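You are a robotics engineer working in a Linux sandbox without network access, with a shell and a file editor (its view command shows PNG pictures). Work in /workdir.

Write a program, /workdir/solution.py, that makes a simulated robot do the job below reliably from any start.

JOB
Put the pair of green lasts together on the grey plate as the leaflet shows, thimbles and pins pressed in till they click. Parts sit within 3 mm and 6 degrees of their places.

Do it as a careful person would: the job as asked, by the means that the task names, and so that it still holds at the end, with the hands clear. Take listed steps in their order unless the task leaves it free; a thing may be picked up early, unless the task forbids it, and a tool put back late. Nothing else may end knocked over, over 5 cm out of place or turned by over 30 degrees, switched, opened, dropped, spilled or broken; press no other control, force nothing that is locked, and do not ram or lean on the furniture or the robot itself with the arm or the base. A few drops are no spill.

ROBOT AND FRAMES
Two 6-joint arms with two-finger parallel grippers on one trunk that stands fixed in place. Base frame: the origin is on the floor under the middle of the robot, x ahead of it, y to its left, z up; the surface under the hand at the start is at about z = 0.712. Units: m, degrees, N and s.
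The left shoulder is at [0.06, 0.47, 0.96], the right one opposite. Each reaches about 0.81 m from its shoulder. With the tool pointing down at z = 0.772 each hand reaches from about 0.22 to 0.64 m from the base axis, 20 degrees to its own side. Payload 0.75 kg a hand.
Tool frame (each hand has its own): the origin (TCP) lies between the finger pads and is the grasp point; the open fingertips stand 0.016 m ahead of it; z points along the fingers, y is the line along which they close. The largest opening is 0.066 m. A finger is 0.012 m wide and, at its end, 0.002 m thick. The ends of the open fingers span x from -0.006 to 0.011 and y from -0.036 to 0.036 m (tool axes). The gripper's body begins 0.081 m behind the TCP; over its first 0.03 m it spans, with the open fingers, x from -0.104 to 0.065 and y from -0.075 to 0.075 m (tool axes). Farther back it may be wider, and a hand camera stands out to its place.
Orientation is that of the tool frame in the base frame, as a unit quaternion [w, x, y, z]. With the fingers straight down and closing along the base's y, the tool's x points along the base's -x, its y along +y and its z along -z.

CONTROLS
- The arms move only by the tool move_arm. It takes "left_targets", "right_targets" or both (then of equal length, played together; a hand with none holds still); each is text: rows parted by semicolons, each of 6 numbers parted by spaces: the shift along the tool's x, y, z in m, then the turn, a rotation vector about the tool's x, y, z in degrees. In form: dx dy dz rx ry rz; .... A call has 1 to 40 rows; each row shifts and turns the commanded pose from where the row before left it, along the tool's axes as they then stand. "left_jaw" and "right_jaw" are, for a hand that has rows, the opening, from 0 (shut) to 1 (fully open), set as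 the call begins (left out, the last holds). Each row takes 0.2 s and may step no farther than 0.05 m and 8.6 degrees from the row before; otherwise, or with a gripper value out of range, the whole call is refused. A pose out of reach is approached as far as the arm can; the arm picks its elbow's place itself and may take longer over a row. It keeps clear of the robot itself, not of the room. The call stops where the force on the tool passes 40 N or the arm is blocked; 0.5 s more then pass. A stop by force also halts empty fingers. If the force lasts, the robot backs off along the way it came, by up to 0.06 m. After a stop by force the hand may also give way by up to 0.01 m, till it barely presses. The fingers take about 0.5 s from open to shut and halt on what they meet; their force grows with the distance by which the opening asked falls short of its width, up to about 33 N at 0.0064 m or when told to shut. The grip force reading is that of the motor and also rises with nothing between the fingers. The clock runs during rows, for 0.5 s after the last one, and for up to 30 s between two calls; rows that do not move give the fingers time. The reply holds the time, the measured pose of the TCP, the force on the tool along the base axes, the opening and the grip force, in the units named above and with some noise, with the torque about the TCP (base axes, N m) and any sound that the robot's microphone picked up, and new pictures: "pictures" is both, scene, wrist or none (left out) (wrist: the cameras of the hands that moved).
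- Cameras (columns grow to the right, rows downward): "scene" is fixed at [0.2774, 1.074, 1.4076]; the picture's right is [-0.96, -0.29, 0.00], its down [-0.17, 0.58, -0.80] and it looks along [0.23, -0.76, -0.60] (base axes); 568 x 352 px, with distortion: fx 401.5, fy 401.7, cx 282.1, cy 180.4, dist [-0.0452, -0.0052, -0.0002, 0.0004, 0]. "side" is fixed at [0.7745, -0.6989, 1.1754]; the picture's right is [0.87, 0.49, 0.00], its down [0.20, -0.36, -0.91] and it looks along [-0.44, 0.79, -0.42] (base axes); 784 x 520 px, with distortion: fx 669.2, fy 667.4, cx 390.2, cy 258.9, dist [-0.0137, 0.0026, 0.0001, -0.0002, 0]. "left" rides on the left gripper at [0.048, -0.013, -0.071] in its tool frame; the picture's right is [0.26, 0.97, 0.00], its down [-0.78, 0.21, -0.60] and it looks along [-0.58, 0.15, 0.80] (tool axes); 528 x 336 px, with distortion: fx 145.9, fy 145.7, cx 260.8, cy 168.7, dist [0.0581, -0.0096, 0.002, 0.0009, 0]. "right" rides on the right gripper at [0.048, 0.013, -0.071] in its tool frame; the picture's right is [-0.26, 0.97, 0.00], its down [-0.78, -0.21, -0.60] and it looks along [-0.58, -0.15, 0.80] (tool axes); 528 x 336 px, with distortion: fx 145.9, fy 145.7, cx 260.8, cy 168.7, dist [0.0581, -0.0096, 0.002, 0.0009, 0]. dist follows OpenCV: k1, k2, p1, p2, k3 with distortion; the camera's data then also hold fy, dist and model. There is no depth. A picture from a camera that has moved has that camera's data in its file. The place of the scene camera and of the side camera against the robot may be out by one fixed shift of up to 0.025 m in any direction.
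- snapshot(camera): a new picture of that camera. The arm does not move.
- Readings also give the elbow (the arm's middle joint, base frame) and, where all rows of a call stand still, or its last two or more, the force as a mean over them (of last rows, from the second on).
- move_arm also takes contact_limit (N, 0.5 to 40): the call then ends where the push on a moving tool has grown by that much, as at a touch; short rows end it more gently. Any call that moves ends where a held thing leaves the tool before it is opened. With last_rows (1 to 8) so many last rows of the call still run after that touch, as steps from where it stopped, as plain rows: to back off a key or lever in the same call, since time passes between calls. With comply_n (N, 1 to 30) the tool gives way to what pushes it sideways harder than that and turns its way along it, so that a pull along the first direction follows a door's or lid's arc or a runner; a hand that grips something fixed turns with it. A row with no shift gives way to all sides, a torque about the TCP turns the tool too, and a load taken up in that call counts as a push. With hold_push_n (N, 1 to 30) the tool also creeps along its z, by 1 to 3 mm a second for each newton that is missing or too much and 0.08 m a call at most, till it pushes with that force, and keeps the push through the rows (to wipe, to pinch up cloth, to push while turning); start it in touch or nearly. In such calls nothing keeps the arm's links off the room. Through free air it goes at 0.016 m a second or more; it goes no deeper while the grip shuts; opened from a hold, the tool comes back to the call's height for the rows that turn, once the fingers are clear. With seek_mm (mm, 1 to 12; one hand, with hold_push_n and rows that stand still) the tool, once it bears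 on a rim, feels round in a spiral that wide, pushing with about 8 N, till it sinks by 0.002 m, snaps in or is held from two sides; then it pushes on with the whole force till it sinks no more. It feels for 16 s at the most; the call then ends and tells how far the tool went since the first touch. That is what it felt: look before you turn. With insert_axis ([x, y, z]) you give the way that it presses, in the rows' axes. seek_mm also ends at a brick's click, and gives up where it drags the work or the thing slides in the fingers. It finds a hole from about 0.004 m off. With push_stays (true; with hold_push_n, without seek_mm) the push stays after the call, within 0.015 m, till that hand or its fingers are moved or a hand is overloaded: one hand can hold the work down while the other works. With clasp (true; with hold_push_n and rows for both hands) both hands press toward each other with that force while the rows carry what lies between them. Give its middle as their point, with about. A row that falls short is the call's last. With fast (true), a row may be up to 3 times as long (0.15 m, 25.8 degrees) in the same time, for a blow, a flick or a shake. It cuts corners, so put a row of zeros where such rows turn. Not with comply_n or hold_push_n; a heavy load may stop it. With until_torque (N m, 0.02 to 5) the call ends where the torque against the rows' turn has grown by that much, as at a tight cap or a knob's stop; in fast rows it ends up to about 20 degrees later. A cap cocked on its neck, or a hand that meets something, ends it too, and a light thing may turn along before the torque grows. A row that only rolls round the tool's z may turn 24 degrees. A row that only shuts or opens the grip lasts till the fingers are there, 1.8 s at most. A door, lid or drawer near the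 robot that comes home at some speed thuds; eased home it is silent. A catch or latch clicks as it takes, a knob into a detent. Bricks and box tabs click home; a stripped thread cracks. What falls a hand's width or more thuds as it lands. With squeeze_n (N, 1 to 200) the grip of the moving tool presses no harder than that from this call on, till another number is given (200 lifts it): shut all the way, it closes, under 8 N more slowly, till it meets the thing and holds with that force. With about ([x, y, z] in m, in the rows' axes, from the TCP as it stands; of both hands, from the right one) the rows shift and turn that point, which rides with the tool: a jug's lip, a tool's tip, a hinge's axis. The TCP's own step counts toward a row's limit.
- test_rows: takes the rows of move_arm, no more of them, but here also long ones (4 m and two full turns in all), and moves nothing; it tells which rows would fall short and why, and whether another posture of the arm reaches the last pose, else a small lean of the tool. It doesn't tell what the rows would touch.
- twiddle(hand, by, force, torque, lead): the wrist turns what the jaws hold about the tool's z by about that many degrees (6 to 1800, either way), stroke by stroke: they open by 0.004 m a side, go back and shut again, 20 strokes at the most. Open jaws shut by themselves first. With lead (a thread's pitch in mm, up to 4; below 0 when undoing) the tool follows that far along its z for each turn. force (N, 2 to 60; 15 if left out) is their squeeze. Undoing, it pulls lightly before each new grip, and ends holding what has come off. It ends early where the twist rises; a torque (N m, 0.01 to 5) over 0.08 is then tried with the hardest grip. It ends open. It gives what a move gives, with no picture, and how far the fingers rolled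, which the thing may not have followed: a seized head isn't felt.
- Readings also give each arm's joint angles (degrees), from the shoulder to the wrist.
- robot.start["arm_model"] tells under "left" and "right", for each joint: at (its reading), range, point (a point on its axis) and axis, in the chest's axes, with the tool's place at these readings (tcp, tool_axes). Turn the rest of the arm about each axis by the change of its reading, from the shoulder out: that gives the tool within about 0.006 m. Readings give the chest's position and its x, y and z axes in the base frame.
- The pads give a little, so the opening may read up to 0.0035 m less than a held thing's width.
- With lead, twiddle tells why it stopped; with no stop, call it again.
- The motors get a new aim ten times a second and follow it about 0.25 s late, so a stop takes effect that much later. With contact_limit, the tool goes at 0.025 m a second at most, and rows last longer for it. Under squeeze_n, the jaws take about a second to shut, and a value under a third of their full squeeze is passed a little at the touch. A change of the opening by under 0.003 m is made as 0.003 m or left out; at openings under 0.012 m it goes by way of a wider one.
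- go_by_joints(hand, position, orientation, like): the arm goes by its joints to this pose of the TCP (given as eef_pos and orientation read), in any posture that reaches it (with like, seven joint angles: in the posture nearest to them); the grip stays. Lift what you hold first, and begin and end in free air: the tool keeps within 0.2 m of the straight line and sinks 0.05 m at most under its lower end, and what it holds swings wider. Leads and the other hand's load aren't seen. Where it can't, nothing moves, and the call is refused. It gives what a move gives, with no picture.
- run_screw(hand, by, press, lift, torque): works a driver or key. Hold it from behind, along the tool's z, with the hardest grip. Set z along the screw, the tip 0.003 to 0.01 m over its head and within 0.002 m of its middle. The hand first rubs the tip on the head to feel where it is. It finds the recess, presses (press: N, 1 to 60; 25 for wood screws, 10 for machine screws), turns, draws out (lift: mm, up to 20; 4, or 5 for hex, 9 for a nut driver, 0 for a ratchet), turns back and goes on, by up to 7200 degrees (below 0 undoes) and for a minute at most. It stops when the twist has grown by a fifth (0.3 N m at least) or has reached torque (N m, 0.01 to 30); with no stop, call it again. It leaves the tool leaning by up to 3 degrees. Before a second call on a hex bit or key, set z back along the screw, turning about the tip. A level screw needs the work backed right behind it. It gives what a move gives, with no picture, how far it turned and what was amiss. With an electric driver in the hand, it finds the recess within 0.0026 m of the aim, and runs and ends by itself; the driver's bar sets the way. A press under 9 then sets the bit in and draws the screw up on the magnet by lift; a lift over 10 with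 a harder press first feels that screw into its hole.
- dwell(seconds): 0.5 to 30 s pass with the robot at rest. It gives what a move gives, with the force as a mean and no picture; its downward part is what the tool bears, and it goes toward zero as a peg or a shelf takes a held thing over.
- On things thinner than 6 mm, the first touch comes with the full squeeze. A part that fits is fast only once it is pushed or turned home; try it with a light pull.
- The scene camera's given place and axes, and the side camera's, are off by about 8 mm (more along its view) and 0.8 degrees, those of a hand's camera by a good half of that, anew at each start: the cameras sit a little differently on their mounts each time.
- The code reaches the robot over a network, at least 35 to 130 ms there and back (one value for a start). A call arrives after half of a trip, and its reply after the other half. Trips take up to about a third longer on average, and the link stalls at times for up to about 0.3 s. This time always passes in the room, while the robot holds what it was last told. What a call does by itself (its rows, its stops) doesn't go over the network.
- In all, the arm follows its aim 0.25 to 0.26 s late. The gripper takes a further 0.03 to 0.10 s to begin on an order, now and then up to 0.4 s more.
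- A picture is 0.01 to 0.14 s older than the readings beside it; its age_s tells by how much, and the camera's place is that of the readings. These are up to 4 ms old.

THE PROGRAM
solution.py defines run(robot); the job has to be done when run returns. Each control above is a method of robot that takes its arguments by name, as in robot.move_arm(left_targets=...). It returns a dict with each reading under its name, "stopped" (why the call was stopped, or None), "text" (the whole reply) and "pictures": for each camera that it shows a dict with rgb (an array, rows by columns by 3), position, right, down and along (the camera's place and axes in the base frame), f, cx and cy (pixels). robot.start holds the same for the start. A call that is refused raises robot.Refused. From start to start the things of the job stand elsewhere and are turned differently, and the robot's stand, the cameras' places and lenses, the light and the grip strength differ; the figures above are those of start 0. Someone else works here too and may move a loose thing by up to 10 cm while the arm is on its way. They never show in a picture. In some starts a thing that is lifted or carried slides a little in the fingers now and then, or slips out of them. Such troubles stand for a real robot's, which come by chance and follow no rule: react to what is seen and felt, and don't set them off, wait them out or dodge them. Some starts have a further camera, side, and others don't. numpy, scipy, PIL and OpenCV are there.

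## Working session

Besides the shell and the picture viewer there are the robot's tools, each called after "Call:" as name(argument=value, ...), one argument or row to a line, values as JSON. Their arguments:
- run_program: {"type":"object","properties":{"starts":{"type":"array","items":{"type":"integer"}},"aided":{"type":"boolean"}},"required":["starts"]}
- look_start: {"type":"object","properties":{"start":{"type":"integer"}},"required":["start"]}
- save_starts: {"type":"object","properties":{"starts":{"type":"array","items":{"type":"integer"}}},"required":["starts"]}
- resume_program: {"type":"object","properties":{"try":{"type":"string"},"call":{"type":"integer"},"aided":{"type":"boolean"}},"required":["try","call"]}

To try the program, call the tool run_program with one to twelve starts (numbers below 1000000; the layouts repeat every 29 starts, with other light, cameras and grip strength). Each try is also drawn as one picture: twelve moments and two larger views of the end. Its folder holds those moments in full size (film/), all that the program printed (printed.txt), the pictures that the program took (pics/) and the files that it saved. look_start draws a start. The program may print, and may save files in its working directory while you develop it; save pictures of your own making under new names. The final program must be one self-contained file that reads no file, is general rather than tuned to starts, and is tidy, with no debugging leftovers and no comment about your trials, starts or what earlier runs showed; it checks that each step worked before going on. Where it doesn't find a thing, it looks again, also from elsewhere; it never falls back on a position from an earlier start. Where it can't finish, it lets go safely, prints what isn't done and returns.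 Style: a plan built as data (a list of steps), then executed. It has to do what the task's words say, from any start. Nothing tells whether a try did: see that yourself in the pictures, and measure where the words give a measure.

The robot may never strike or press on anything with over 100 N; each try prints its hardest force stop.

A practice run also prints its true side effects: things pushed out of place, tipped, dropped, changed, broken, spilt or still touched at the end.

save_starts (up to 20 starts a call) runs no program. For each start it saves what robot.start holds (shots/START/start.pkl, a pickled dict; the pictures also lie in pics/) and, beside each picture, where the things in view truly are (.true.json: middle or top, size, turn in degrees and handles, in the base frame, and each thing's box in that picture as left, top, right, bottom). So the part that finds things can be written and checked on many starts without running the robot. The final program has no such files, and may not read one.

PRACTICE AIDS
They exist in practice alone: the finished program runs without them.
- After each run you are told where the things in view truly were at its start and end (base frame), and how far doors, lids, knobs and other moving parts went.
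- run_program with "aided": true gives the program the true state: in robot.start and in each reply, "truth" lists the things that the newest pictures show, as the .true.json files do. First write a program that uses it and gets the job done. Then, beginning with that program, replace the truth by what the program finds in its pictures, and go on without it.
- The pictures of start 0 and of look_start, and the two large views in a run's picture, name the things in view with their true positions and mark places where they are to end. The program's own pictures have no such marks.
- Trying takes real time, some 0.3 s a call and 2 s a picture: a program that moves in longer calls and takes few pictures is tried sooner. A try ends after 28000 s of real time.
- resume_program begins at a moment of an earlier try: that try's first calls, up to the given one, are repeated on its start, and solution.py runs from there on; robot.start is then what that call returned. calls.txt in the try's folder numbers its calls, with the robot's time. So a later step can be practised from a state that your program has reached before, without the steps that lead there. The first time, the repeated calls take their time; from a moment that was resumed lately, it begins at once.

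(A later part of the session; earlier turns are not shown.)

Call:
run_program(
  starts=[212,213,214,215,216,217,218,219,220,221,222,223],
  aided=true,
)

```text
start 212: the program ran to its end; ended at 1489 s after 806 calls; force stops 0; side effects: none; picture: runs/044_start212/film.png
truly, at the start (base frame, m): heel plate middle [0.523, 0.237, 0.718], turned 35.0 degrees; left last body middle [0.438, 0.162, 0.744], turned 2.0 degrees; left instep block middle [0.378, 0.25, 0.727], turned 1.0 degrees; heel plate middle [0.54, -0.189, 0.718], turned -20.0 degrees; right last body middle [0.415, -0.127, 0.744], turned 0.0 degrees; right instep block middle [0.555, -0.376, 0.727], turned 97.0 degrees; pair tie middle [0.468, 0.314, 0.734], turned 5.0 degrees; steel thimble middle [0.39, -0.193, 0.719], turned 172.0 degrees; brass pin middle [0.411, -0.29, 0.745], turned -88.0 degrees; steel thimble middle [0.455, -0.412, 0.719], turned -173.0 degrees; brass pin middle [0.455, -0.289, 0.745], turned -88.0 degrees; pin rack middle [0.433, -0.289, 0.723], turned -88.0 degrees; tie rest middle [0.468, 0.314, 0.723], turned 5.0 degrees; pairing plate middle [0.454, 0.02, 0.727], turned -90.0 degrees; heel strap middle [0.356, 0.404, 0.765], turned to 0.0 degrees (shut 0.0, open 150.0); right shoe last middle [0.407, 0.403, 0.748], turned -2.0 degrees
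truly, at the end (base frame, m): heel plate middle [0.403, 0.063, 0.728], turned 0.0 degrees; left last body middle [0.453, 0.062, 0.756], turned 0.0 degrees; left instep block middle [0.463, 0.063, 0.771], turned 1.0 degrees; heel plate middle [0.404, -0.023, 0.728], turned 0.0 degrees; right last body middle [0.454, -0.023, 0.756], turned -1.0 degrees; right instep block middle [0.464, -0.024, 0.771], turned -1.0 degrees; pair tie middle [0.414, 0.02, 0.788], turned 91.0 degrees; brass pin middle [0.445, -0.023, 0.772], turned 60.0 degrees; steel thimble middle [0.414, -0.023, 0.774], turned 163.0 degrees; brass pin middle [0.444, 0.063, 0.772], turned -149.0 degrees; heel strap middle [0.356, 0.404, 0.765], turned to 0.0 degrees (shut 0.0, open 150.0); heel strap middle [0.356, 0.485, 0.765], turned to 0.0 degrees (shut 0.0, open 150.0); right shoe last middle [0.407, 0.403, 0.748], turned -2.0 degrees; right lasted sandal middle [0.407, 0.401, 0.747], turned -2.0 degrees; left shoe last middle [0.407, 0.484, 0.748], turned 0.0 degrees; pin rack middle [0.431, -0.288, 0.723], turned -88.0 degrees
truly, parts that move: heel strap turns from 0 (shut) to 150 (open) degrees: 0 at the start, 0 to 0 on the way, 0 at the end; heel strap turns from 0 (shut) to 150 (open) degrees: 0 at the start, 0 to 0 on the way, 0 at the end; heel strap turns from 0 (shut) to 150 (open) degrees: 0 at the start, 0 to 0 on the way, 0 at the end
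Not done: []

start 213: the program ran to its end; ended at 1621 s after 864 calls; force stops 0; side effects: none; picture: runs/044_start213/film.png
truly, at the start (base frame, m): heel plate middle [0.446, 0.21, 0.718], turned -65.0 degrees; left last body middle [0.436, 0.125, 0.744], turned 11.0 degrees; left instep block middle [0.345, 0.233, 0.727], turned 11.0 degrees; heel plate middle [0.311, -0.164, 0.718], turned -70.0 degrees; right last body middle [0.433, -0.226, 0.744], turned 19.0 degrees; right instep block middle [0.337, -0.403, 0.727], turned 48.0 degrees; pair tie middle [0.47, 0.269, 0.734], turned 0.0 degrees; steel thimble middle [0.307, -0.25, 0.719], turned 118.0 degrees; brass pin middle [0.382, -0.325, 0.745], turned -90.0 degrees; steel thimble middle [0.408, -0.405, 0.719], turned -141.0 degrees; brass pin middle [0.426, -0.325, 0.745], turned -90.0 degrees; tie rest middle [0.47, 0.269, 0.723], turned 0.0 degrees; heel strap middle [0.306, 0.354, 0.765], turned to 0.0 degrees (shut 0.0, open 150.0); right shoe last middle [0.357, 0.353, 0.748], turned -2.0 degrees; pairing plate middle [0.404, -0.03, 0.727], turned -90.0 degrees; right lasted sandal middle [0.357, 0.351, 0.747], turned -2.0 degrees
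truly, at the end (base frame, m): heel plate middle [0.354, 0.012, 0.728], turned 0.0 degrees; left last body middle [0.405, 0.011, 0.755], turned 0.0 degrees; left instep block middle [0.413, 0.013, 0.771], turned 0.0 degrees; heel plate middle [0.353, -0.074, 0.728], turned -1.0 degrees; right last body middle [0.403, -0.074, 0.755], turned -1.0 degrees; right instep block middle [0.412, -0.076, 0.771], turned -1.0 degrees; pair tie middle [0.364, -0.032, 0.788], turned -91.0 degrees; steel thimble middle [0.364, 0.012, 0.774], turned -104.0 degrees; brass pin middle [0.394, -0.075, 0.772], turned 73.0 degrees; steel thimble middle [0.363, -0.074, 0.774], turned -144.0 degrees; brass pin middle [0.395, 0.012, 0.772], turned 66.0 degrees; heel strap middle [0.306, 0.354, 0.765], turned to 0.0 degrees (shut 0.0, open 150.0); heel strap middle [0.306, 0.435, 0.765], turned to 0.0 degrees (shut 0.0, open 150.0); right shoe last middle [0.357, 0.353, 0.748], turned -2.0 degrees; left shoe last middle [0.357, 0.434, 0.748], turned 0.0 degrees; right lasted sandal middle [0.357, 0.351, 0.747], turned -2.0 degrees
truly, parts that move: heel strap turns from 0 (shut) to 150 (open) degrees: 0 at the start, 0 to 0 on the way, 0 at the end; heel strap turns from 0 (shut) to 150 (open) degrees: 0 at the start, 0 to 0 on the way, 0 at the end; heel strap turns from 0 (shut) to 150 (open) degrees: 0 at the start, 0 to 0 on the way, 0 at the end; heel strap turns from 0 (shut) to 150 (open) degrees: 0 at the start, 0 to 0 on the way, 0 at the end
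Not done: []

start 214: the program ran to its end; ended at 1758 s after 980 calls; force stops 0; side effects: none; picture: runs/044_start214/film.png
truly, at the start (base frame, m): heel plate middle [0.452, 0.287, 0.718], turned -169.0 degrees; left last body middle [0.365, 0.175, 0.744], turned 2.0 degrees; left instep block middle [0.384, 0.25, 0.727], turned 2.0 degrees; heel plate middle [0.438, -0.22, 0.718], turned -11.0 degrees; right last body middle [0.3, -0.161, 0.743], turned 16.0 degrees; right instep block middle [0.329, -0.351, 0.727], turned 138.0 degrees; pair tie middle [0.278, 0.302, 0.734], turned -1.0 degrees; steel thimble middle [0.425, -0.125, 0.719], turned -114.0 degrees; brass pin middle [0.332, -0.275, 0.745], turned -90.0 degrees; steel thimble middle [0.244, -0.26, 0.719], turned 155.0 degrees; brass pin middle [0.376, -0.275, 0.745], turned -90.0 degrees; tie rest middle [0.278, 0.302, 0.723], turned -1.0 degrees; heel strap middle [0.256, 0.404, 0.765], turned to 0.0 degrees (shut 0.0, open 150.0); right shoe last middle [0.307, 0.403, 0.748], turned -2.0 degrees; right lasted sandal middle [0.307, 0.401, 0.747], turned -2.0 degrees; right shoe last middle [0.585, 0.181, 0.749], turned 3.0 degrees
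truly, at the end (base frame, m): heel plate middle [0.304, 0.062, 0.728], turned 1.0 degrees; left last body middle [0.354, 0.061, 0.755], turned 0.0 degrees; left instep block middle [0.363, 0.062, 0.771], turned 1.0 degrees; heel plate middle [0.303, -0.023, 0.728], turned -1.0 degrees; right last body middle [0.353, -0.023, 0.755], turned 0.0 degrees; right instep block middle [0.362, -0.025, 0.771], turned 0.0 degrees; pair tie middle [0.313, 0.019, 0.788], turned 89.0 degrees; steel thimble middle [0.314, 0.062, 0.774], turned -31.0 degrees; brass pin middle [0.343, -0.024, 0.772], turned 75.0 degrees; steel thimble middle [0.312, -0.024, 0.774], turned -11.0 degrees; brass pin middle [0.345, 0.061, 0.772], turned 170.0 degrees; heel strap middle [0.256, 0.404, 0.765], turned to 0.0 degrees (shut 0.0, open 150.0); right shoe last middle [0.307, 0.403, 0.748], turned -2.0 degrees; heel strap middle [0.256, 0.485, 0.765], turned to 0.0 degrees (shut 0.0, open 150.0); right lasted sandal middle [0.307, 0.401, 0.747], turned -2.0 degrees; tie rest middle [0.277, 0.303, 0.723], turned -1.0 degrees
truly, parts that move: heel strap turns from 0 (shut) to 150 (open) degrees: 0 at the start, 0 to 0 on the way, 0 at the end; heel strap turns from 0 (shut) to 150 (open) degrees: 0 at the start, 0 to 0 on the way, 0 at the end; heel strap turns from 0 (shut) to 150 (open) degrees: 0 at the start, 0 to 0 on the way, 0 at the end
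To fit the left thimble: the right arm was stopped: stopped in row 4 (right hand): the held thing left the tool; the commanded pose is now the measured one
Not done: []

start 215: the program ran to its end; ended at 1637 s after 858 calls; force stops 0; side effects: none; picture: runs/044_start215/film.png
truly, at the start (base frame, m): heel plate middle [0.451, 0.31, 0.718], turned 93.0 degrees; left last body middle [0.414, 0.22, 0.744], turned -12.0 degrees; left instep block middle [0.287, 0.326, 0.727], turned -108.0 degrees; heel plate middle [0.504, -0.194, 0.718], turned 10.0 degrees; right last body middle [0.402, -0.074, 0.744], turned -3.0 degrees; right instep block middle [0.421, -0.174, 0.727], turned 14.0 degrees; pair tie middle [0.448, 0.368, 0.734], turned 4.0 degrees; steel thimble middle [0.39, -0.334, 0.719], turned -92.0 degrees; brass pin middle [0.347, -0.242, 0.745], turned -89.0 degrees; steel thimble middle [0.319, -0.332, 0.719], turned 119.0 degrees; brass pin middle [0.391, -0.241, 0.745], turned -89.0 degrees; pin rack middle [0.369, -0.242, 0.723], turned -89.0 degrees; tie rest middle [0.448, 0.368, 0.723], turned 4.0 degrees; pairing plate middle [0.404, 0.07, 0.727], turned -90.0 degrees; heel strap middle [0.306, 0.454, 0.765], turned to 0.0 degrees (shut 0.0, open 150.0); right shoe last middle [0.357, 0.453, 0.748], turned -2.0 degrees
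truly, at the end (base frame, m): heel plate middle [0.354, 0.112, 0.728], turned 1.0 degrees; left last body middle [0.405, 0.111, 0.755], turned 0.0 degrees; left instep block middle [0.415, 0.112, 0.771], turned 1.0 degrees; heel plate middle [0.354, 0.026, 0.728], turned 1.0 degrees; right last body middle [0.404, 0.027, 0.756], turned 1.0 degrees; right instep block middle [0.413, 0.026, 0.771], turned 1.0 degrees; pair tie middle [0.365, 0.068, 0.788], turned -91.0 degrees; steel thimble middle [0.363, 0.026, 0.774], turned -111.0 degrees; brass pin middle [0.394, 0.026, 0.772], turned 66.0 degrees; steel thimble middle [0.365, 0.111, 0.774], turned -72.0 degrees; brass pin middle [0.396, 0.112, 0.772], turned 75.0 degrees; heel strap middle [0.306, 0.454, 0.765], turned to 0.0 degrees (shut 0.0, open 150.0); right shoe last middle [0.357, 0.453, 0.748], turned -2.0 degrees; heel strap middle [0.306, 0.535, 0.765], turned to 0.0 degrees (shut 0.0, open 150.0); right lasted sandal middle [0.357, 0.451, 0.747], turned -2.0 degrees; pin rack middle [0.368, -0.242, 0.723], turned -89.0 degrees
truly, parts that move: heel strap turns from 0 (shut) to 150 (open) degrees: 0 at the start, 0 to 0 on the way, 0 at the end; heel strap turns from 0 (shut) to 150 (open) degrees: 0 at the start, 0 to 0 on the way, 0 at the end; heel strap turns from 0 (shut) to 150 (open) degrees: 0 at the start, 0 to 0 on the way, 0 at the end
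Not done: []

start 216: the program ran to its end; ended at 1679 s after 949 calls; force stops 0; side effects: none; picture: runs/044_start216/film.png
truly, at the start (base frame, m): heel plate middle [0.32, 0.078, 0.718], turned -76.0 degrees; left last body middle [0.459, 0.128, 0.744], turned 3.0 degrees; left instep block middle [0.434, 0.204, 0.727], turned 5.0 degrees; heel plate middle [0.417, -0.243, 0.718], turned 56.0 degrees; right last body middle [0.469, -0.167, 0.744], turned 1.0 degrees; right instep block middle [0.496, -0.452, 0.727], turned -26.0 degrees; pair tie middle [0.48, 0.273, 0.734], turned 7.0 degrees; steel thimble middle [0.346, -0.191, 0.719], turned 106.0 degrees; brass pin middle [0.423, -0.322, 0.745], turned -92.0 degrees; steel thimble middle [0.344, -0.258, 0.719], turned -147.0 degrees; brass pin middle [0.467, -0.324, 0.745], turned -92.0 degrees; pin rack middle [0.445, -0.323, 0.723], turned -92.0 degrees; pairing plate middle [0.454, -0.03, 0.727], turned -90.0 degrees; tie rest middle [0.48, 0.273, 0.723], turned 7.0 degrees; heel strap middle [0.356, 0.354, 0.765], turned to 0.0 degrees (shut 0.0, open 150.0); right shoe last middle [0.407, 0.353, 0.748], turned -2.0 degrees
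truly, at the end (base frame, m): heel plate middle [0.403, 0.013, 0.728], turned 0.0 degrees; left last body middle [0.453, 0.012, 0.756], turned 0.0 degrees; left instep block middle [0.462, 0.013, 0.771], turned 1.0 degrees; heel plate middle [0.403, -0.073, 0.728], turned -1.0 degrees; right last body middle [0.453, -0.073, 0.756], turned -1.0 degrees; right instep block middle [0.462, -0.074, 0.771], turned -1.0 degrees; pair tie middle [0.413, -0.031, 0.788], turned 90.0 degrees; steel thimble middle [0.412, 0.013, 0.774], turned -147.0 degrees; brass pin middle [0.443, 0.013, 0.772], turned 167.0 degrees; steel thimble middle [0.413, -0.073, 0.774], turned 141.0 degrees; brass pin middle [0.444, -0.074, 0.772], turned 178.0 degrees; heel strap middle [0.356, 0.354, 0.765], turned to 0.0 degrees (shut 0.0, open 150.0); heel strap middle [0.356, 0.435, 0.765], turned to 0.0 degrees (shut 0.0, open 150.0); right shoe last middle [0.407, 0.353, 0.748], turned -2.0 degrees; left shoe last middle [0.407, 0.434, 0.748], turned 0.0 degrees; heel strap middle [0.349, 0.54, 0.765], turned to 0.0 degrees (shut 0.0, open 150.0)
truly, parts that move: heel strap turns from 0 (shut) to 150 (open) degrees: 0 at the start, 0 to 0 on the way, 0 at the end; heel strap turns from 0 (shut) to 150 (open) degrees: 0 at the start, 0 to 0 on the way, 0 at the end; heel strap turns from 0 (shut) to 150 (open) degrees: 0 at the start, 0 to 0 on the way, 0 at the end; heel strap turns from 0 (shut) to 150 (open) degrees: 0 at the start, 0 to 0 on the way, 0 at the end
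Not done: []

start 217: the program ran to its end; ended at 1002 s after 471 calls; force stops 0; side effects: none; picture: runs/044_start217/film.png
truly, at the start (base frame, m): heel plate middle [0.289, 0.282, 0.718], turned -31.0 degrees; left last body middle [0.413, 0.198, 0.744], turned -8.0 degrees; left instep block middle [0.281, 0.182, 0.727], turned 94.0 degrees; heel plate middle [0.438, -0.411, 0.718], turned 153.0 degrees; right last body middle [0.405, -0.137, 0.744], turned 5.0 degrees; right instep block middle [0.354, -0.212, 0.727], turned 0.0 degrees; pair tie middle [0.388, 0.314, 0.734], turned 11.0 degrees; steel thimble middle [0.419, -0.242, 0.719], turned -120.0 degrees; brass pin middle [0.382, -0.275, 0.745], turned -90.0 degrees; steel thimble middle [0.511, -0.222, 0.719], turned 138.0 degrees; brass pin middle [0.426, -0.275, 0.745], turned -90.0 degrees; tie rest middle [0.388, 0.314, 0.723], turned 11.0 degrees; pin rack middle [0.404, -0.275, 0.723], turned -90.0 degrees; right shoe last middle [0.635, 0.181, 0.749], turned 3.0 degrees; right shoe last middle [0.357, 0.403, 0.748], turned -2.0 degrees; heel strap middle [0.306, 0.404, 0.765], turned to 0.0 degrees (shut 0.0, open 150.0)
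truly, at the end (base frame, m): heel plate middle [0.353, 0.062, 0.728], turned 0.0 degrees; left last body middle [0.404, 0.061, 0.755], turned 0.0 degrees; left instep block middle [0.281, 0.182, 0.727], turned 94.0 degrees; heel plate middle [0.353, -0.023, 0.728], turned -1.0 degrees; right last body middle [0.403, -0.023, 0.756], turned -2.0 degrees; right instep block middle [0.354, -0.212, 0.727], turned 0.0 degrees; pair tie middle [0.388, 0.314, 0.734], turned 11.0 degrees; steel thimble middle [0.419, -0.242, 0.719], turned -120.0 degrees; brass pin middle [0.382, -0.275, 0.745], turned -90.0 degrees; steel thimble middle [0.363, 0.062, 0.774], turned -67.0 degrees; brass pin middle [0.426, -0.275, 0.745], turned -90.0 degrees; heel strap middle [0.306, 0.404, 0.765], turned to 0.0 degrees (shut 0.0, open 150.0); heel strap middle [0.306, 0.485, 0.765], turned to 0.0 degrees (shut 0.0, open 150.0); right shoe last middle [0.357, 0.403, 0.748], turned -2.0 degrees; right lasted sandal middle [0.357, 0.401, 0.747], turned -2.0 degrees; left shoe last middle [0.357, 0.484, 0.748], turned 0.0 degrees
truly, parts that move: heel strap turns from 0 (shut) to 150 (open) degrees: 0 at the start, 0 to 0 on the way, 0 at the end; heel strap turns from 0 (shut) to 150 (open) degrees: 0 at the start, 0 to 0 on the way, 0 at the end; heel strap turns from 0 (shut) to 150 (open) degrees: 0 at the start, 0 to 0 on the way, 0 at the end
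To fit the right thimble: the right arm cannot reach a pose
To fit the right thimble: the right arm cannot reach a pose
To fit the right thimble: the right arm cannot reach a pose
To fit the right thimble: the right arm cannot reach a pose
To fit the right thimble: the right arm cannot reach a pose
Not done: ['right thimble']

start 218: the program ran to its end; ended at 1712 s after 864 calls; force stops 0; side effects: none; picture: runs/044_start218/film.png
truly, at the start (base frame, m): heel plate middle [0.428, 0.351, 0.718], turned 121.0 degrees; left last body middle [0.416, 0.269, 0.744], turned 1.0 degrees; left instep block middle [0.351, 0.349, 0.727], turned 9.0 degrees; heel plate middle [0.273, -0.074, 0.718], turned -51.0 degrees; right last body middle [0.404, -0.031, 0.744], turned 0.0 degrees; right instep block middle [0.406, -0.113, 0.727], turned 14.0 degrees; pair tie middle [0.409, 0.421, 0.734], turned 13.0 degrees; steel thimble middle [0.331, -0.127, 0.719], turned 122.0 degrees; brass pin middle [0.4, -0.188, 0.745], turned -100.0 degrees; steel thimble middle [0.411, -0.278, 0.719], turned -141.0 degrees; brass pin middle [0.443, -0.195, 0.745], turned -100.0 degrees; pin rack middle [0.422, -0.191, 0.723], turned -100.0 degrees; pairing plate middle [0.404, 0.12, 0.727], turned -90.0 degrees; tie rest middle [0.409, 0.421, 0.723], turned 13.0 degrees; heel strap middle [0.306, 0.504, 0.765], turned to 0.0 degrees (shut 0.0, open 150.0); right shoe last middle [0.357, 0.503, 0.748], turned -2.0 degrees
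truly, at the end (base frame, m): left last body middle [0.404, 0.162, 0.756], turned 1.0 degrees; left instep block middle [0.413, 0.163, 0.771], turned 1.0 degrees; heel plate middle [0.354, 0.077, 0.728], turned 0.0 degrees; right last body middle [0.404, 0.077, 0.756], turned -1.0 degrees; right instep block middle [0.413, 0.075, 0.771], turned -1.0 degrees; pair tie middle [0.363, 0.119, 0.788], turned -89.0 degrees; steel thimble middle [0.363, 0.162, 0.774], turned -57.0 degrees; brass pin middle [0.394, 0.163, 0.772], turned 19.0 degrees; steel thimble middle [0.364, 0.077, 0.774], turned -78.0 degrees; brass pin middle [0.395, 0.076, 0.772], turned -166.0 degrees; heel strap middle [0.306, 0.504, 0.765], turned to 0.0 degrees (shut 0.0, open 150.0); right shoe last middle [0.357, 0.503, 0.748], turned -2.0 degrees; tie rest middle [0.409, 0.421, 0.723], turned 13.0 degrees; right lasted sandal middle [0.357, 0.501, 0.747], turned -2.0 degrees; heel strap middle [0.306, 0.585, 0.765], turned to 0.0 degrees (shut 0.0, open 150.0); left shoe last middle [0.357, 0.584, 0.748], turned 0.0 degrees
truly, parts that move: heel strap turns from 0 (shut) to 150 (open) degrees: 0 at the start, 0 to 0 on the way, 0 at the end; heel strap turns from 0 (shut) to 150 (open) degrees: 0 at the start, 0 to 0 on the way, 0 at the end; heel strap turns from 0 (shut) to 150 (open) degrees: 0 at the start, 0 to 0 on the way, 0 at the end
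Not done: []

start 219: the program ran to its end; ended at 1619 s after 853 calls; force stops 0; side effects: none; picture: runs/044_start219/film.png
truly, at the start (base frame, m): heel plate middle [0.5, 0.238, 0.718], turned -6.0 degrees; left last body middle [0.366, 0.111, 0.744], turned -2.0 degrees; left instep block middle [0.311, 0.196, 0.727], turned 77.0 degrees; heel plate middle [0.298, -0.184, 0.718], turned -63.0 degrees; right last body middle [0.417, -0.183, 0.744], turned -4.0 degrees; right instep block middle [0.354, -0.262, 0.727], turned 0.0 degrees; pair tie middle [0.348, 0.27, 0.734], turned 2.0 degrees; steel thimble middle [0.486, -0.42, 0.719], turned -103.0 degrees; brass pin middle [0.387, -0.326, 0.745], turned -88.0 degrees; steel thimble middle [0.466, -0.378, 0.719], turned -122.0 degrees; brass pin middle [0.431, -0.325, 0.745], turned -88.0 degrees; tie rest middle [0.348, 0.27, 0.723], turned 2.0 degrees; heel strap middle [0.306, 0.354, 0.765], turned to 0.0 degrees (shut 0.0, open 150.0); right shoe last middle [0.357, 0.353, 0.748], turned -2.0 degrees; right lasted sandal middle [0.357, 0.351, 0.747], turned -2.0 degrees; pairing plate middle [0.404, -0.03, 0.727], turned -90.0 degrees
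truly, at the end (base frame, m): heel plate middle [0.353, 0.012, 0.728], turned 0.0 degrees; left last body middle [0.403, 0.011, 0.755], turned -1.0 degrees; left instep block middle [0.413, 0.011, 0.771], turned -1.0 degrees; heel plate middle [0.353, -0.074, 0.728], turned -1.0 degrees; right last body middle [0.403, -0.074, 0.755], turned -2.0 degrees; right instep block middle [0.412, -0.075, 0.771], turned -1.0 degrees; pair tie middle [0.364, -0.031, 0.788], turned 90.0 degrees; steel thimble middle [0.363, -0.073, 0.774], turned -120.0 degrees; brass pin middle [0.394, -0.074, 0.772], turned 61.0 degrees; steel thimble middle [0.363, 0.012, 0.774], turned -73.0 degrees; brass pin middle [0.394, 0.012, 0.772], turned 176.0 degrees; heel strap middle [0.306, 0.354, 0.765], turned to 0.0 degrees (shut 0.0, open 150.0); heel strap middle [0.306, 0.435, 0.765], turned to 0.0 degrees (shut 0.0, open 150.0); right shoe last middle [0.357, 0.353, 0.748], turned -2.0 degrees; left shoe last middle [0.357, 0.434, 0.748], turned 0.0 degrees; right lasted sandal middle [0.357, 0.351, 0.747], turned -2.0 degrees
truly, parts that move: heel strap turns from 0 (shut) to 150 (open) degrees: 0 at the start, 0 to 0 on the way, 0 at the end; heel strap turns from 0 (shut) to 150 (open) degrees: 0 at the start, 0 to 0 on the way, 0 at the end; heel strap turns from 0 (shut) to 150 (open) degrees: 0 at the start, 0 to 0 on the way, 0 at the end
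Not done: []

start 220: the program ran to its end; ended at 1843 s after 996 calls; force stops 0; side effects: none; picture: runs/044_start220/film.png
truly, at the start (base frame, m): heel plate middle [0.346, 0.215, 0.718], turned -91.0 degrees; left last body middle [0.483, 0.233, 0.743], turned 160.0 degrees; left instep block middle [0.348, 0.335, 0.727], turned 1.0 degrees; heel plate middle [0.379, -0.19, 0.718], turned -74.0 degrees; right last body middle [0.396, -0.084, 0.743], turned -179.0 degrees; right instep block middle [0.387, -0.325, 0.727], turned -89.0 degrees; pair tie middle [0.455, 0.354, 0.734], turned 17.0 degrees; steel thimble middle [0.515, -0.136, 0.719], turned 156.0 degrees; brass pin middle [0.416, -0.251, 0.745], turned -93.0 degrees; steel thimble middle [0.524, -0.065, 0.719], turned -155.0 degrees; brass pin middle [0.46, -0.254, 0.745], turned -93.0 degrees; tie rest middle [0.455, 0.354, 0.723], turned 17.0 degrees; heel strap middle [0.356, 0.454, 0.765], turned to 0.0 degrees (shut 0.0, open 150.0); pairing plate middle [0.454, 0.07, 0.727], turned -90.0 degrees; right shoe last middle [0.407, 0.453, 0.748], turned -2.0 degrees; right lasted sandal middle [0.407, 0.451, 0.747], turned -2.0 degrees
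truly, at the end (base frame, m): heel plate middle [0.404, 0.112, 0.728], turned 1.0 degrees; left last body middle [0.454, 0.111, 0.755], turned -1.0 degrees; left instep block middle [0.463, 0.112, 0.771], turned 0.0 degrees; heel plate middle [0.403, 0.027, 0.728], turned 0.0 degrees; right last body middle [0.453, 0.027, 0.756], turned 0.0 degrees; right instep block middle [0.462, 0.026, 0.771], turned 0.0 degrees; pair tie middle [0.413, 0.069, 0.788], turned -90.0 degrees; steel thimble middle [0.413, 0.026, 0.774], turned -70.0 degrees; brass pin middle [0.444, 0.112, 0.772], turned 43.0 degrees; steel thimble middle [0.413, 0.112, 0.774], turned 179.0 degrees; brass pin middle [0.444, 0.026, 0.772], turned 25.0 degrees; heel strap middle [0.356, 0.454, 0.765], turned to 0.0 degrees (shut 0.0, open 150.0); right shoe last middle [0.407, 0.453, 0.748], turned -2.0 degrees; heel strap middle [0.356, 0.535, 0.765], turned to 0.0 degrees (shut 0.0, open 150.0); right lasted sandal middle [0.407, 0.451, 0.747], turned -2.0 degrees; tie rest middle [0.455, 0.356, 0.723], turned 17.0 degrees
truly, parts that move: heel strap turns from 0 (shut) to 150 (open) degrees: 0 at the start, 0 to 0 on the way, 0 at the end; heel strap turns from 0 (shut) to 150 (open) degrees: 0 at the start, 0 to 0 on the way, 0 at the end; heel strap turns from 0 (shut) to 150 (open) degrees: 0 at the start, 0 to 0 on the way, 0 at the end
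To fit the right heel plate: the right heel plate is not where it was
To fit the right block: the right arm was stopped: stopped in row 4 (right hand): the held thing left the tool; the commanded pose is now the measured one
Not done: []

start 221: the program ran to its end; ended at 1549 s after 822 calls; force stops 0; side effects: none; picture: runs/044_start221/film.png
truly, at the start (base frame, m): heel plate middle [0.51, 0.161, 0.718], turned 27.0 degrees; left last body middle [0.465, 0.08, 0.744], turned -1.0 degrees; left instep block middle [0.423, 0.161, 0.727], turned 5.0 degrees; heel plate middle [0.546, -0.319, 0.718], turned 34.0 degrees; right last body middle [0.475, -0.225, 0.744], turned 2.0 degrees; right instep block middle [0.424, -0.31, 0.727], turned 22.0 degrees; pair tie middle [0.488, 0.224, 0.734], turned 4.0 degrees; steel thimble middle [0.34, -0.358, 0.719], turned -91.0 degrees; brass pin middle [0.432, -0.375, 0.745], turned -90.0 degrees; steel thimble middle [0.573, -0.449, 0.719], turned 180.0 degrees; brass pin middle [0.476, -0.375, 0.745], turned -90.0 degrees; pairing plate middle [0.454, -0.08, 0.727], turned -90.0 degrees; pin rack middle [0.454, -0.375, 0.723], turned -90.0 degrees; heel strap middle [0.356, 0.304, 0.765], turned to 0.0 degrees (shut 0.0, open 150.0); right shoe last middle [0.407, 0.303, 0.748], turned -2.0 degrees; tie rest middle [0.488, 0.224, 0.723], turned 4.0 degrees
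truly, at the end (base frame, m): heel plate middle [0.403, -0.037, 0.728], turned 0.0 degrees; left last body middle [0.453, -0.038, 0.756], turned 0.0 degrees; left instep block middle [0.463, -0.037, 0.771], turned 0.0 degrees; heel plate middle [0.404, -0.123, 0.728], turned -1.0 degrees; right last body middle [0.454, -0.123, 0.756], turned -1.0 degrees; right instep block middle [0.463, -0.124, 0.771], turned -1.0 degrees; pair tie middle [0.414, -0.081, 0.788], turned -89.0 degrees; steel thimble middle [0.413, -0.037, 0.774], turned -180.0 degrees; brass pin middle [0.444, -0.037, 0.772], turned 170.0 degrees; steel thimble middle [0.414, -0.123, 0.774], turned 140.0 degrees; brass pin middle [0.445, -0.124, 0.772], turned 161.0 degrees; heel strap middle [0.356, 0.385, 0.765], turned to 0.0 degrees (shut 0.0, open 150.0); heel strap middle [0.356, 0.304, 0.765], turned to 0.0 degrees (shut 0.0, open 150.0); heel strap middle [0.349, 0.49, 0.765], turned to 0.0 degrees (shut 0.0, open 150.0); left shoe last middle [0.407, 0.384, 0.748], turned 0.0 degrees; right shoe last middle [0.407, 0.303, 0.748], turned -2.0 degrees
truly, parts that move: heel strap turns from 0 (shut) to 150 (open) degrees: 0 at the start, 0 to 0 on the way, 0 at the end; heel strap turns from 0 (shut) to 150 (open) degrees: 0 at the start, 0 to 0 on the way, 0 at the end; heel strap turns from 0 (shut) to 150 (open) degrees: 0 at the start, 0 to 0 on the way, 0 at the end; heel strap turns from 0 (shut) to 150 (open) degrees: 0 at the start, 0 to 0 on the way, 0 at the end
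Not done: []

start 222: the program ran to its end; ended at 1890 s after 1002 calls; force stops 1, the hardest at 44 N; side effects: none; picture: runs/044_start222/film.png
truly, at the start (base frame, m): heel plate middle [0.372, 0.283, 0.718], turned -16.0 degrees; left last body middle [0.259, 0.213, 0.743], turned 180.0 degrees; left instep block middle [0.266, 0.294, 0.727], turned 4.0 degrees; heel plate middle [0.213, -0.294, 0.718], turned -66.0 degrees; right last body middle [0.323, -0.075, 0.744], turned -2.0 degrees; right instep block middle [0.212, -0.161, 0.727], turned 17.0 degrees; pair tie middle [0.271, 0.381, 0.734], turned 1.0 degrees; steel thimble middle [0.349, -0.323, 0.719], turned 113.0 degrees; brass pin middle [0.282, -0.225, 0.745], turned -90.0 degrees; steel thimble middle [0.378, -0.27, 0.719], turned -158.0 degrees; brass pin middle [0.326, -0.225, 0.745], turned -90.0 degrees; pairing plate middle [0.304, 0.07, 0.727], turned -90.0 degrees; sandal upper middle [0.54, -0.02, 0.723], its own corners [[0.488, -0.107, 0.719], [0.615, -0.069, 0.719], [0.615, 0.029, 0.719], [0.473, 0.067, 0.719]], 100% lying open; right shoe last middle [0.536, 0.231, 0.749], turned 3.0 degrees; pin rack middle [0.304, -0.225, 0.723], turned -90.0 degrees; tie rest middle [0.271, 0.381, 0.723], turned 1.0 degrees
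truly, at the end (base frame, m): heel plate middle [0.252, 0.112, 0.73], turned -1.0 degrees; left last body middle [0.303, 0.111, 0.756], turned -1.0 degrees; left instep block middle [0.311, 0.112, 0.772], turned -1.0 degrees; heel plate middle [0.254, 0.027, 0.728], turned 0.0 degrees; right last body middle [0.304, 0.029, 0.756], turned 1.0 degrees; right instep block middle [0.313, 0.028, 0.771], turned 2.0 degrees; pair tie middle [0.263, 0.07, 0.789], turned -89.0 degrees; steel thimble middle [0.263, 0.027, 0.774], turned -73.0 degrees; brass pin middle [0.293, 0.112, 0.773], turned 177.0 degrees; steel thimble middle [0.262, 0.113, 0.776], turned -57.0 degrees; brass pin middle [0.294, 0.028, 0.772], turned 158.0 degrees; heel strap middle [0.206, 0.454, 0.765], turned to 0.0 degrees (shut 0.0, open 150.0); right shoe last middle [0.257, 0.453, 0.748], turned -2.0 degrees; tie rest middle [0.27, 0.381, 0.723], turned 1.0 degrees; right lasted sandal middle [0.257, 0.451, 0.747], turned -2.0 degrees; heel strap middle [0.206, 0.535, 0.765], turned to 0.0 degrees (shut 0.0, open 150.0)
truly, parts that move: heel strap turns from 0 (shut) to 150 (open) degrees: 0 at the start, 0 to 0 on the way, 0 at the end; heel strap turns from 0 (shut) to 150 (open) degrees: 0 at the start, 0 to 0 on the way, 0 at the end; heel strap turns from 0 (shut) to 150 (open) degrees: 0 at the start, 0 to 0 on the way, 0 at the end
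To fit the right block: the right arm was stopped: stopped in row 2 (right hand): the force on the tool passed its limit at 44 N (the readings are from after the stop); the commanded pose is now the measured one
Not done: []

start 223: the program ran to its end; ended at 1975 s after 971 calls; force stops 0; side effects: none; picture: runs/044_start223/film.png
truly, at the start (base frame, m): heel plate middle [0.363, 0.25, 0.718], turned -24.0 degrees; left last body middle [0.452, 0.163, 0.744], turned 2.0 degrees; left instep block middle [0.468, 0.25, 0.727], turned -172.0 degrees; heel plate middle [0.397, -0.366, 0.718], turned 73.0 degrees; right last body middle [0.439, -0.123, 0.744], turned 4.0 degrees; right instep block middle [0.446, -0.203, 0.727], turned -7.0 degrees; pair tie middle [0.467, 0.322, 0.734], turned 7.0 degrees; steel thimble middle [0.323, -0.127, 0.719], turned -150.0 degrees; brass pin middle [0.436, -0.27, 0.745], turned -92.0 degrees; steel thimble middle [0.553, -0.108, 0.719], turned 80.0 degrees; brass pin middle [0.48, -0.271, 0.745], turned -92.0 degrees; pin rack middle [0.458, -0.27, 0.723], turned -92.0 degrees; heel strap middle [0.356, 0.404, 0.765], turned to 0.0 degrees (shut 0.0, open 150.0); tie rest middle [0.467, 0.322, 0.723], turned 7.0 degrees; pairing plate middle [0.454, 0.02, 0.727], turned -90.0 degrees; right shoe last middle [0.407, 0.403, 0.748], turned -2.0 degrees
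truly, at the end (base frame, m): heel plate middle [0.403, 0.063, 0.728], turned 0.0 degrees; left last body middle [0.453, 0.062, 0.756], turned -1.0 degrees; left instep block middle [0.463, 0.062, 0.771], turned 0.0 degrees; heel plate middle [0.404, -0.023, 0.728], turned -1.0 degrees; right last body middle [0.455, -0.022, 0.756], turned -1.0 degrees; right instep block middle [0.464, -0.024, 0.771], turned -2.0 degrees; pair tie middle [0.414, 0.02, 0.788], turned 90.0 degrees; steel thimble middle [0.414, -0.022, 0.774], turned 158.0 degrees; brass pin middle [0.444, 0.063, 0.772], turned 56.0 degrees; steel thimble middle [0.413, 0.063, 0.774], turned -63.0 degrees; brass pin middle [0.445, -0.023, 0.772], turned 23.0 degrees; heel strap middle [0.356, 0.404, 0.765], turned to 0.0 degrees (shut 0.0, open 150.0); heel strap middle [0.356, 0.485, 0.765], turned to 0.0 degrees (shut 0.0, open 150.0); right shoe last middle [0.407, 0.403, 0.748], turned -2.0 degrees; right lasted sandal middle [0.407, 0.401, 0.747], turned -2.0 degrees; left shoe last middle [0.407, 0.484, 0.748], turned 0.0 degrees
truly, parts that move: heel strap turns from 0 (shut) to 150 (open) degrees: 0 at the start, 0 to 0 on the way, 0 at the end; heel strap turns from 0 (shut) to 150 (open) degrees: 0 at the start, 0 to 0 on the way, 0 at the end; heel strap turns from 0 (shut) to 150 (open) degrees: 0 at the start, 0 to 0 on the way, 0 at the end
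Not done: []
```

```bash
cd /workdir; sed -n '/^saved 9/,$p' runs/044_start217/notes.txt | cut -c1-170 | head -14; echo; sed -n '/^saved 1 /,/^saved 6/p' runs/044_start222/notes.txt | cut -c1-160 | grep -v hover | head -50
```

```text
saved 9 404
     inspect right thimble mark 0.69 at [ 417. -249.  719.]
     inspect right block mark 0.78 at [ 344. -217.  712.]
 416 == right thimble cost 3.7 relay r op 65.7 F [0 0 2]  T [ 419 -242  719] y-120 t86 est [ 417.3 -250.   718.7] y-23 t85
!!!! the right arm cannot reach a pose
     inspect right thimble mark 0.69 at [ 417. -249.  719.]
     inspect right block mark 0.78 at [ 344. -217.  712.]
 429 == right thimble cost 3.6 relay r op 65.7 F [2 1 2]  T [ 419 -242  719] y-120 t86 est [ 417.4 -249.9  718.7] y-23 t85
!!!! the right arm cannot reach a pose
     inspect right thimble mark 0.68 at [ 418. -249.  719.]
     inspect right block mark 0.78 at [ 344. -217.  712.]
 442 == right thimble cost 3.6 relay r op 65.7 F [2 2 3]  T [ 419 -242  719] y-120 t86 est [ 417.3 -249.9  718.7] y-23 t85
!!!! the right arm cannot reach a pose
     inspect right thimble mark 0.68 at [ 418. -250.  719.]

saved 1 86
     inspect left heel plate mark 0.75 at [373. 280. 712.]
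  92 == left heel plate cost 0.6 seat l op 65.9 F [ 2 -1  2]  T [372 283 718] y-16 t0 est [373.2 280.2 718.5] y-17 t0
 103 at grasp       l op 38.9 F [1 0 2] d 0.4 0.4 0.5 | -0.3 -0.4 -0.0  T [372 283 718] y-16 t0 est [374.1 280.1 718.4] y-17 t0
 108 lifted         l op 23.5 F [ 4 -2 -4] d -1.8 0.7 -0.2 | 0.0 0.3 0.2  T [372 283 739] y-16 t0 est [375.2 280.3 738.8] y-17 t1
 122 down           l op 23.5 F [-5  7 10] d -0.2 1.5 -1.0 | 0.2 0.0 -0.0  T [253 111 730] y0 t1 est [254.5 108.3 729.1] y-1 t0
 125 measured [1]   l op 33.5 F [ 2 -4 -4] d -0.5 1.9 0.3 | 1.7 -1.7 -0.1  T [253 111 730] y0 t4 est [254.9 108.  727.8] y-0 t2
saved 2 125
 137 tuck           l op 52.4 F [-2  1 17] d -0.5 1.8 0.0 | 0.5 0.2 -0.1  T [253 111 730] y0 t4 est [254.9 108.1 728.3] y-1 t4
 138 tucked         l op 48.3 F [-3  7 20] d -0.5 -0.2 0.2 | 0.1 0.1 -0.1  T [253 111 730] y0 t4 est [254.9 108.1 728.3] y-1 t4
 146 measured [1 1 1] l op 65.9 F [ 1 -1  3] d 0.5 2.2 -0.7 | 3.5 -2.9 0.4  T [253 111 730] y0 t4 est [254.  107.9 728.8] y-1 t4
 157 tuck           l op 52.7 F [-7  8 11] d -0.3 1.1 0.2 | 0.1 -0.0 -0.1  T [253 111 730] y0 t4 est [254.4 108.3 728.8] y-2 t5
 158 tucked         l op 39.7 F [-4  6  8] d -3.2 2.0 -0.1 | 0.5 0.4 -0.2  T [255 111 730] y0 t2 est [254.4 108.3 728.8] y-2 t5
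 166 measured [1 1 1] l op 65.6 F [ 1 -1  3] d -1.1 2.2 -0.6 | 3.6 -0.2 0.1  T [255 111 729] y0 t3 est [255.4 108.  728.7] y-1 t4
 166 == left heel plate cost 0.7 seat l op 65.6 F [ 1 -1  3]  T [255 111 729] y0 t3 est [255.4 108.  728.7] y-1 t4
 179 at grasp       l op 39.7 F [-1  2  2] d 0.2 0.3 0.1 | -0.2 -0.2 -0.1  T [255 111 729] y0 t3 est [255.9 108.2 728.5] y-1 t4
 184 lifted         l op 23.5 F [ 4 -5 -3] d -1.0 0.2 -0.1 | 0.0 0.2 -0.1  T [255 111 750] y0 t3 est [256.3 108.8 748.8] y-1 t3
 201 down           l op 23.5 F [0 6 8] d -0.3 0.6 0.2 | -0.3 -0.1 -0.1  T [253 112 730] y0 t4 est [254.5 109.1 727.9] y-1 t0
 204 measured [1]   l op 33.5 F [ 3 -4 -4] d 0.2 0.2 0.6 | -0.4 -3.0 -0.5  T [253 112 729] y0 t4 est [254.4 109.4 727.5] y-0 t3
 215 tuck           l op 53.2 F [-7  8 12] d 0.2 1.3 0.3 | 0.2 -0.0 -0.2  T [253 112 729] y0 t4 est [254.1 109.6 727.7] y-1 t4
 216 tucked         l op 38.9 F [-1  8 12] d -4.8 0.6 0.2 | 0.2 0.3 -0.1  T [253 113 730] y0 t4 est [254.1 109.6 727.7] y-1 t4
 224 measured [1 1 1] l op 65.9 F [ 1 -2  2] d 0.9 0.4 -0.0 | 0.0 -4.7 -0.6  T [253 112 729] y0 t4 est [253.9 109.4 728.1] y-0 t5
 235 tuck           l op 52.9 F [-7  9 12] d -0.4 1.3 0.3 | 0.2 -0.1 -0.0  T [253 112 729] y0 t4 est [254.2 109.6 728.2] y-0 t4
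 236 tucked         l op 42.9 F [-6  9 18] d -1.5 0.7 0.3 | 0.1 0.0 0.0  T [253 112 729] y0 t4 est [254.2 109.6 728.2] y-0 t4
 244 measured [1 1 1] l op 65.9 F [ 0 -1  3] d 0.9 0.3 -0.4 | 0.1 -4.7 -0.6  T [253 112 729] y0 t4 est [253.8 109.4 728.4] y-0 t5
saved 3 244
     inspect right heel plate mark 0.61 at [ 208. -299.  712.]
     inspect right heel plate mark 0.62 at [ 207. -299.  712.]
     inspect left thimble mark 0.67 at [ 376. -274.  719.]
     inspect right body mark 0.74 at [323. -79. 712.]
     inspect right block mark 0.76 at [ 201. -166.  712.]
 269 == right heel plate cost 4.4 relay r op 65.9 F [2 0 3]  T [ 213 -294  718] y-66 t0 est [ 209.5 -298.9  718.5] y-66 t0
 279 at grasp       r op 18.4 F [-1  0  3] d -0.4 -0.4 0.5 | -0.1 -0.5 -0.1  T [ 213 -294  718] y-66 t0 est [ 209.4 -298.1  718.5] y-67 t0
 284 lifted         r op 3.5 F [ 2  3 -5] d -2.5 0.0 1.1 | 0.0 1.7 -1.7  T [ 215 -294  739] y-65 t0 est [ 209.4 -296.1  738.5] y-66 t2
 294 down           r op 3.5 F [-6 -3  3] d -0.5 0.6 0.0 | 0.2 0.0 -0.3  T [ 339 -138  719] y-89 t2 est [ 334.9 -139.5  718.5] y-90 t0
     inspect right heel plate mark 0.72 at [ 337. -141.  712.]
 301 == right heel plate cost 0.7 seat r op 65.9 F [0 1 3]  T [ 338 -137  718] y-89 t0 est [ 337.2 -141.3  718.6] y-90 t0
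 311 at grasp       r op 38.9 F [-2 -2  3] d -0.5 -0.2 0.0 | 0.1 -0.4 0.3  T [ 338 -137  718] y-89 t0 est [ 337.5 -141.2  718.5] y-90 t0
 316 lifted         r op 23.5 F [ 3  4 -4] d -0.7 -0.4 -0.3 | -0.3 0.2 1.6  T [ 339 -138  738] y-90 t0 est [ 337.5 -141.7  737.5] y-91 t0
 325 down           r op 23.5 F [1 2 4] d -0.6 -0.7 0.1 | -0.1 0.0 0.2  T [254  27 729] y1 t0 est [254.   23.8 727.9] y-1 t0
 328 measured [1]   r op 33.5 F [ 3  7 -3] d -0.5 -1.0 0.7 | -0.6 -1.7 -0.4  T [254  27 728] y1 t0 est [254.   24.1 727.4] y-0 t2
saved 4 328
 340 tuck           l op 52.1 F [-4  6 10] d 0.2 1.7 0.1 | 0.2 -0.0 -0.2  T [254  27 728] y1 t0 est [254.2  24.3 727.1] y-1 t2
 341 tucked         l op 33.5 F [-2  2 10] d -2.1 2.8 0.1 | 0.4 0.2 -0.7  T [254  27 728] y1 t0 est [254.2  24.3 727.1] y-1 t2
 348 measured [1 1 1] l op 65.6 F [0 0 1] d -0.1 -0.9 0.7 | 0.8 -1.4 -0.9  T [254  27 728] y1 t0 est [253.6  24.1 727.3] y0 t1
saved 5 348
     inspect left body mark 0.75 at [259. 211. 712.]
 353 == left body cost 1.0 seat l op 65.6 F [-4  3  0]  T [259 213 743] y180 t0 est [259.7 210.3 743.6] y179 t0
 366 at grasp       l op 65.6 F [0 0 0] d -0.7 0.4 1.8 | 0.4 0.1 -0.0  T [259 213 743] y180 t0 est [259.9 209.8 743.6] y179 t0
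 371 lifted         l op 51.8 F [ 2 -3 -6] d 0.8 -0.4 -2.1 | -0.6 0.2 -0.5  T [258 214 762] y179 t1 est [259.3 210.4 762.6] y179 t1
```

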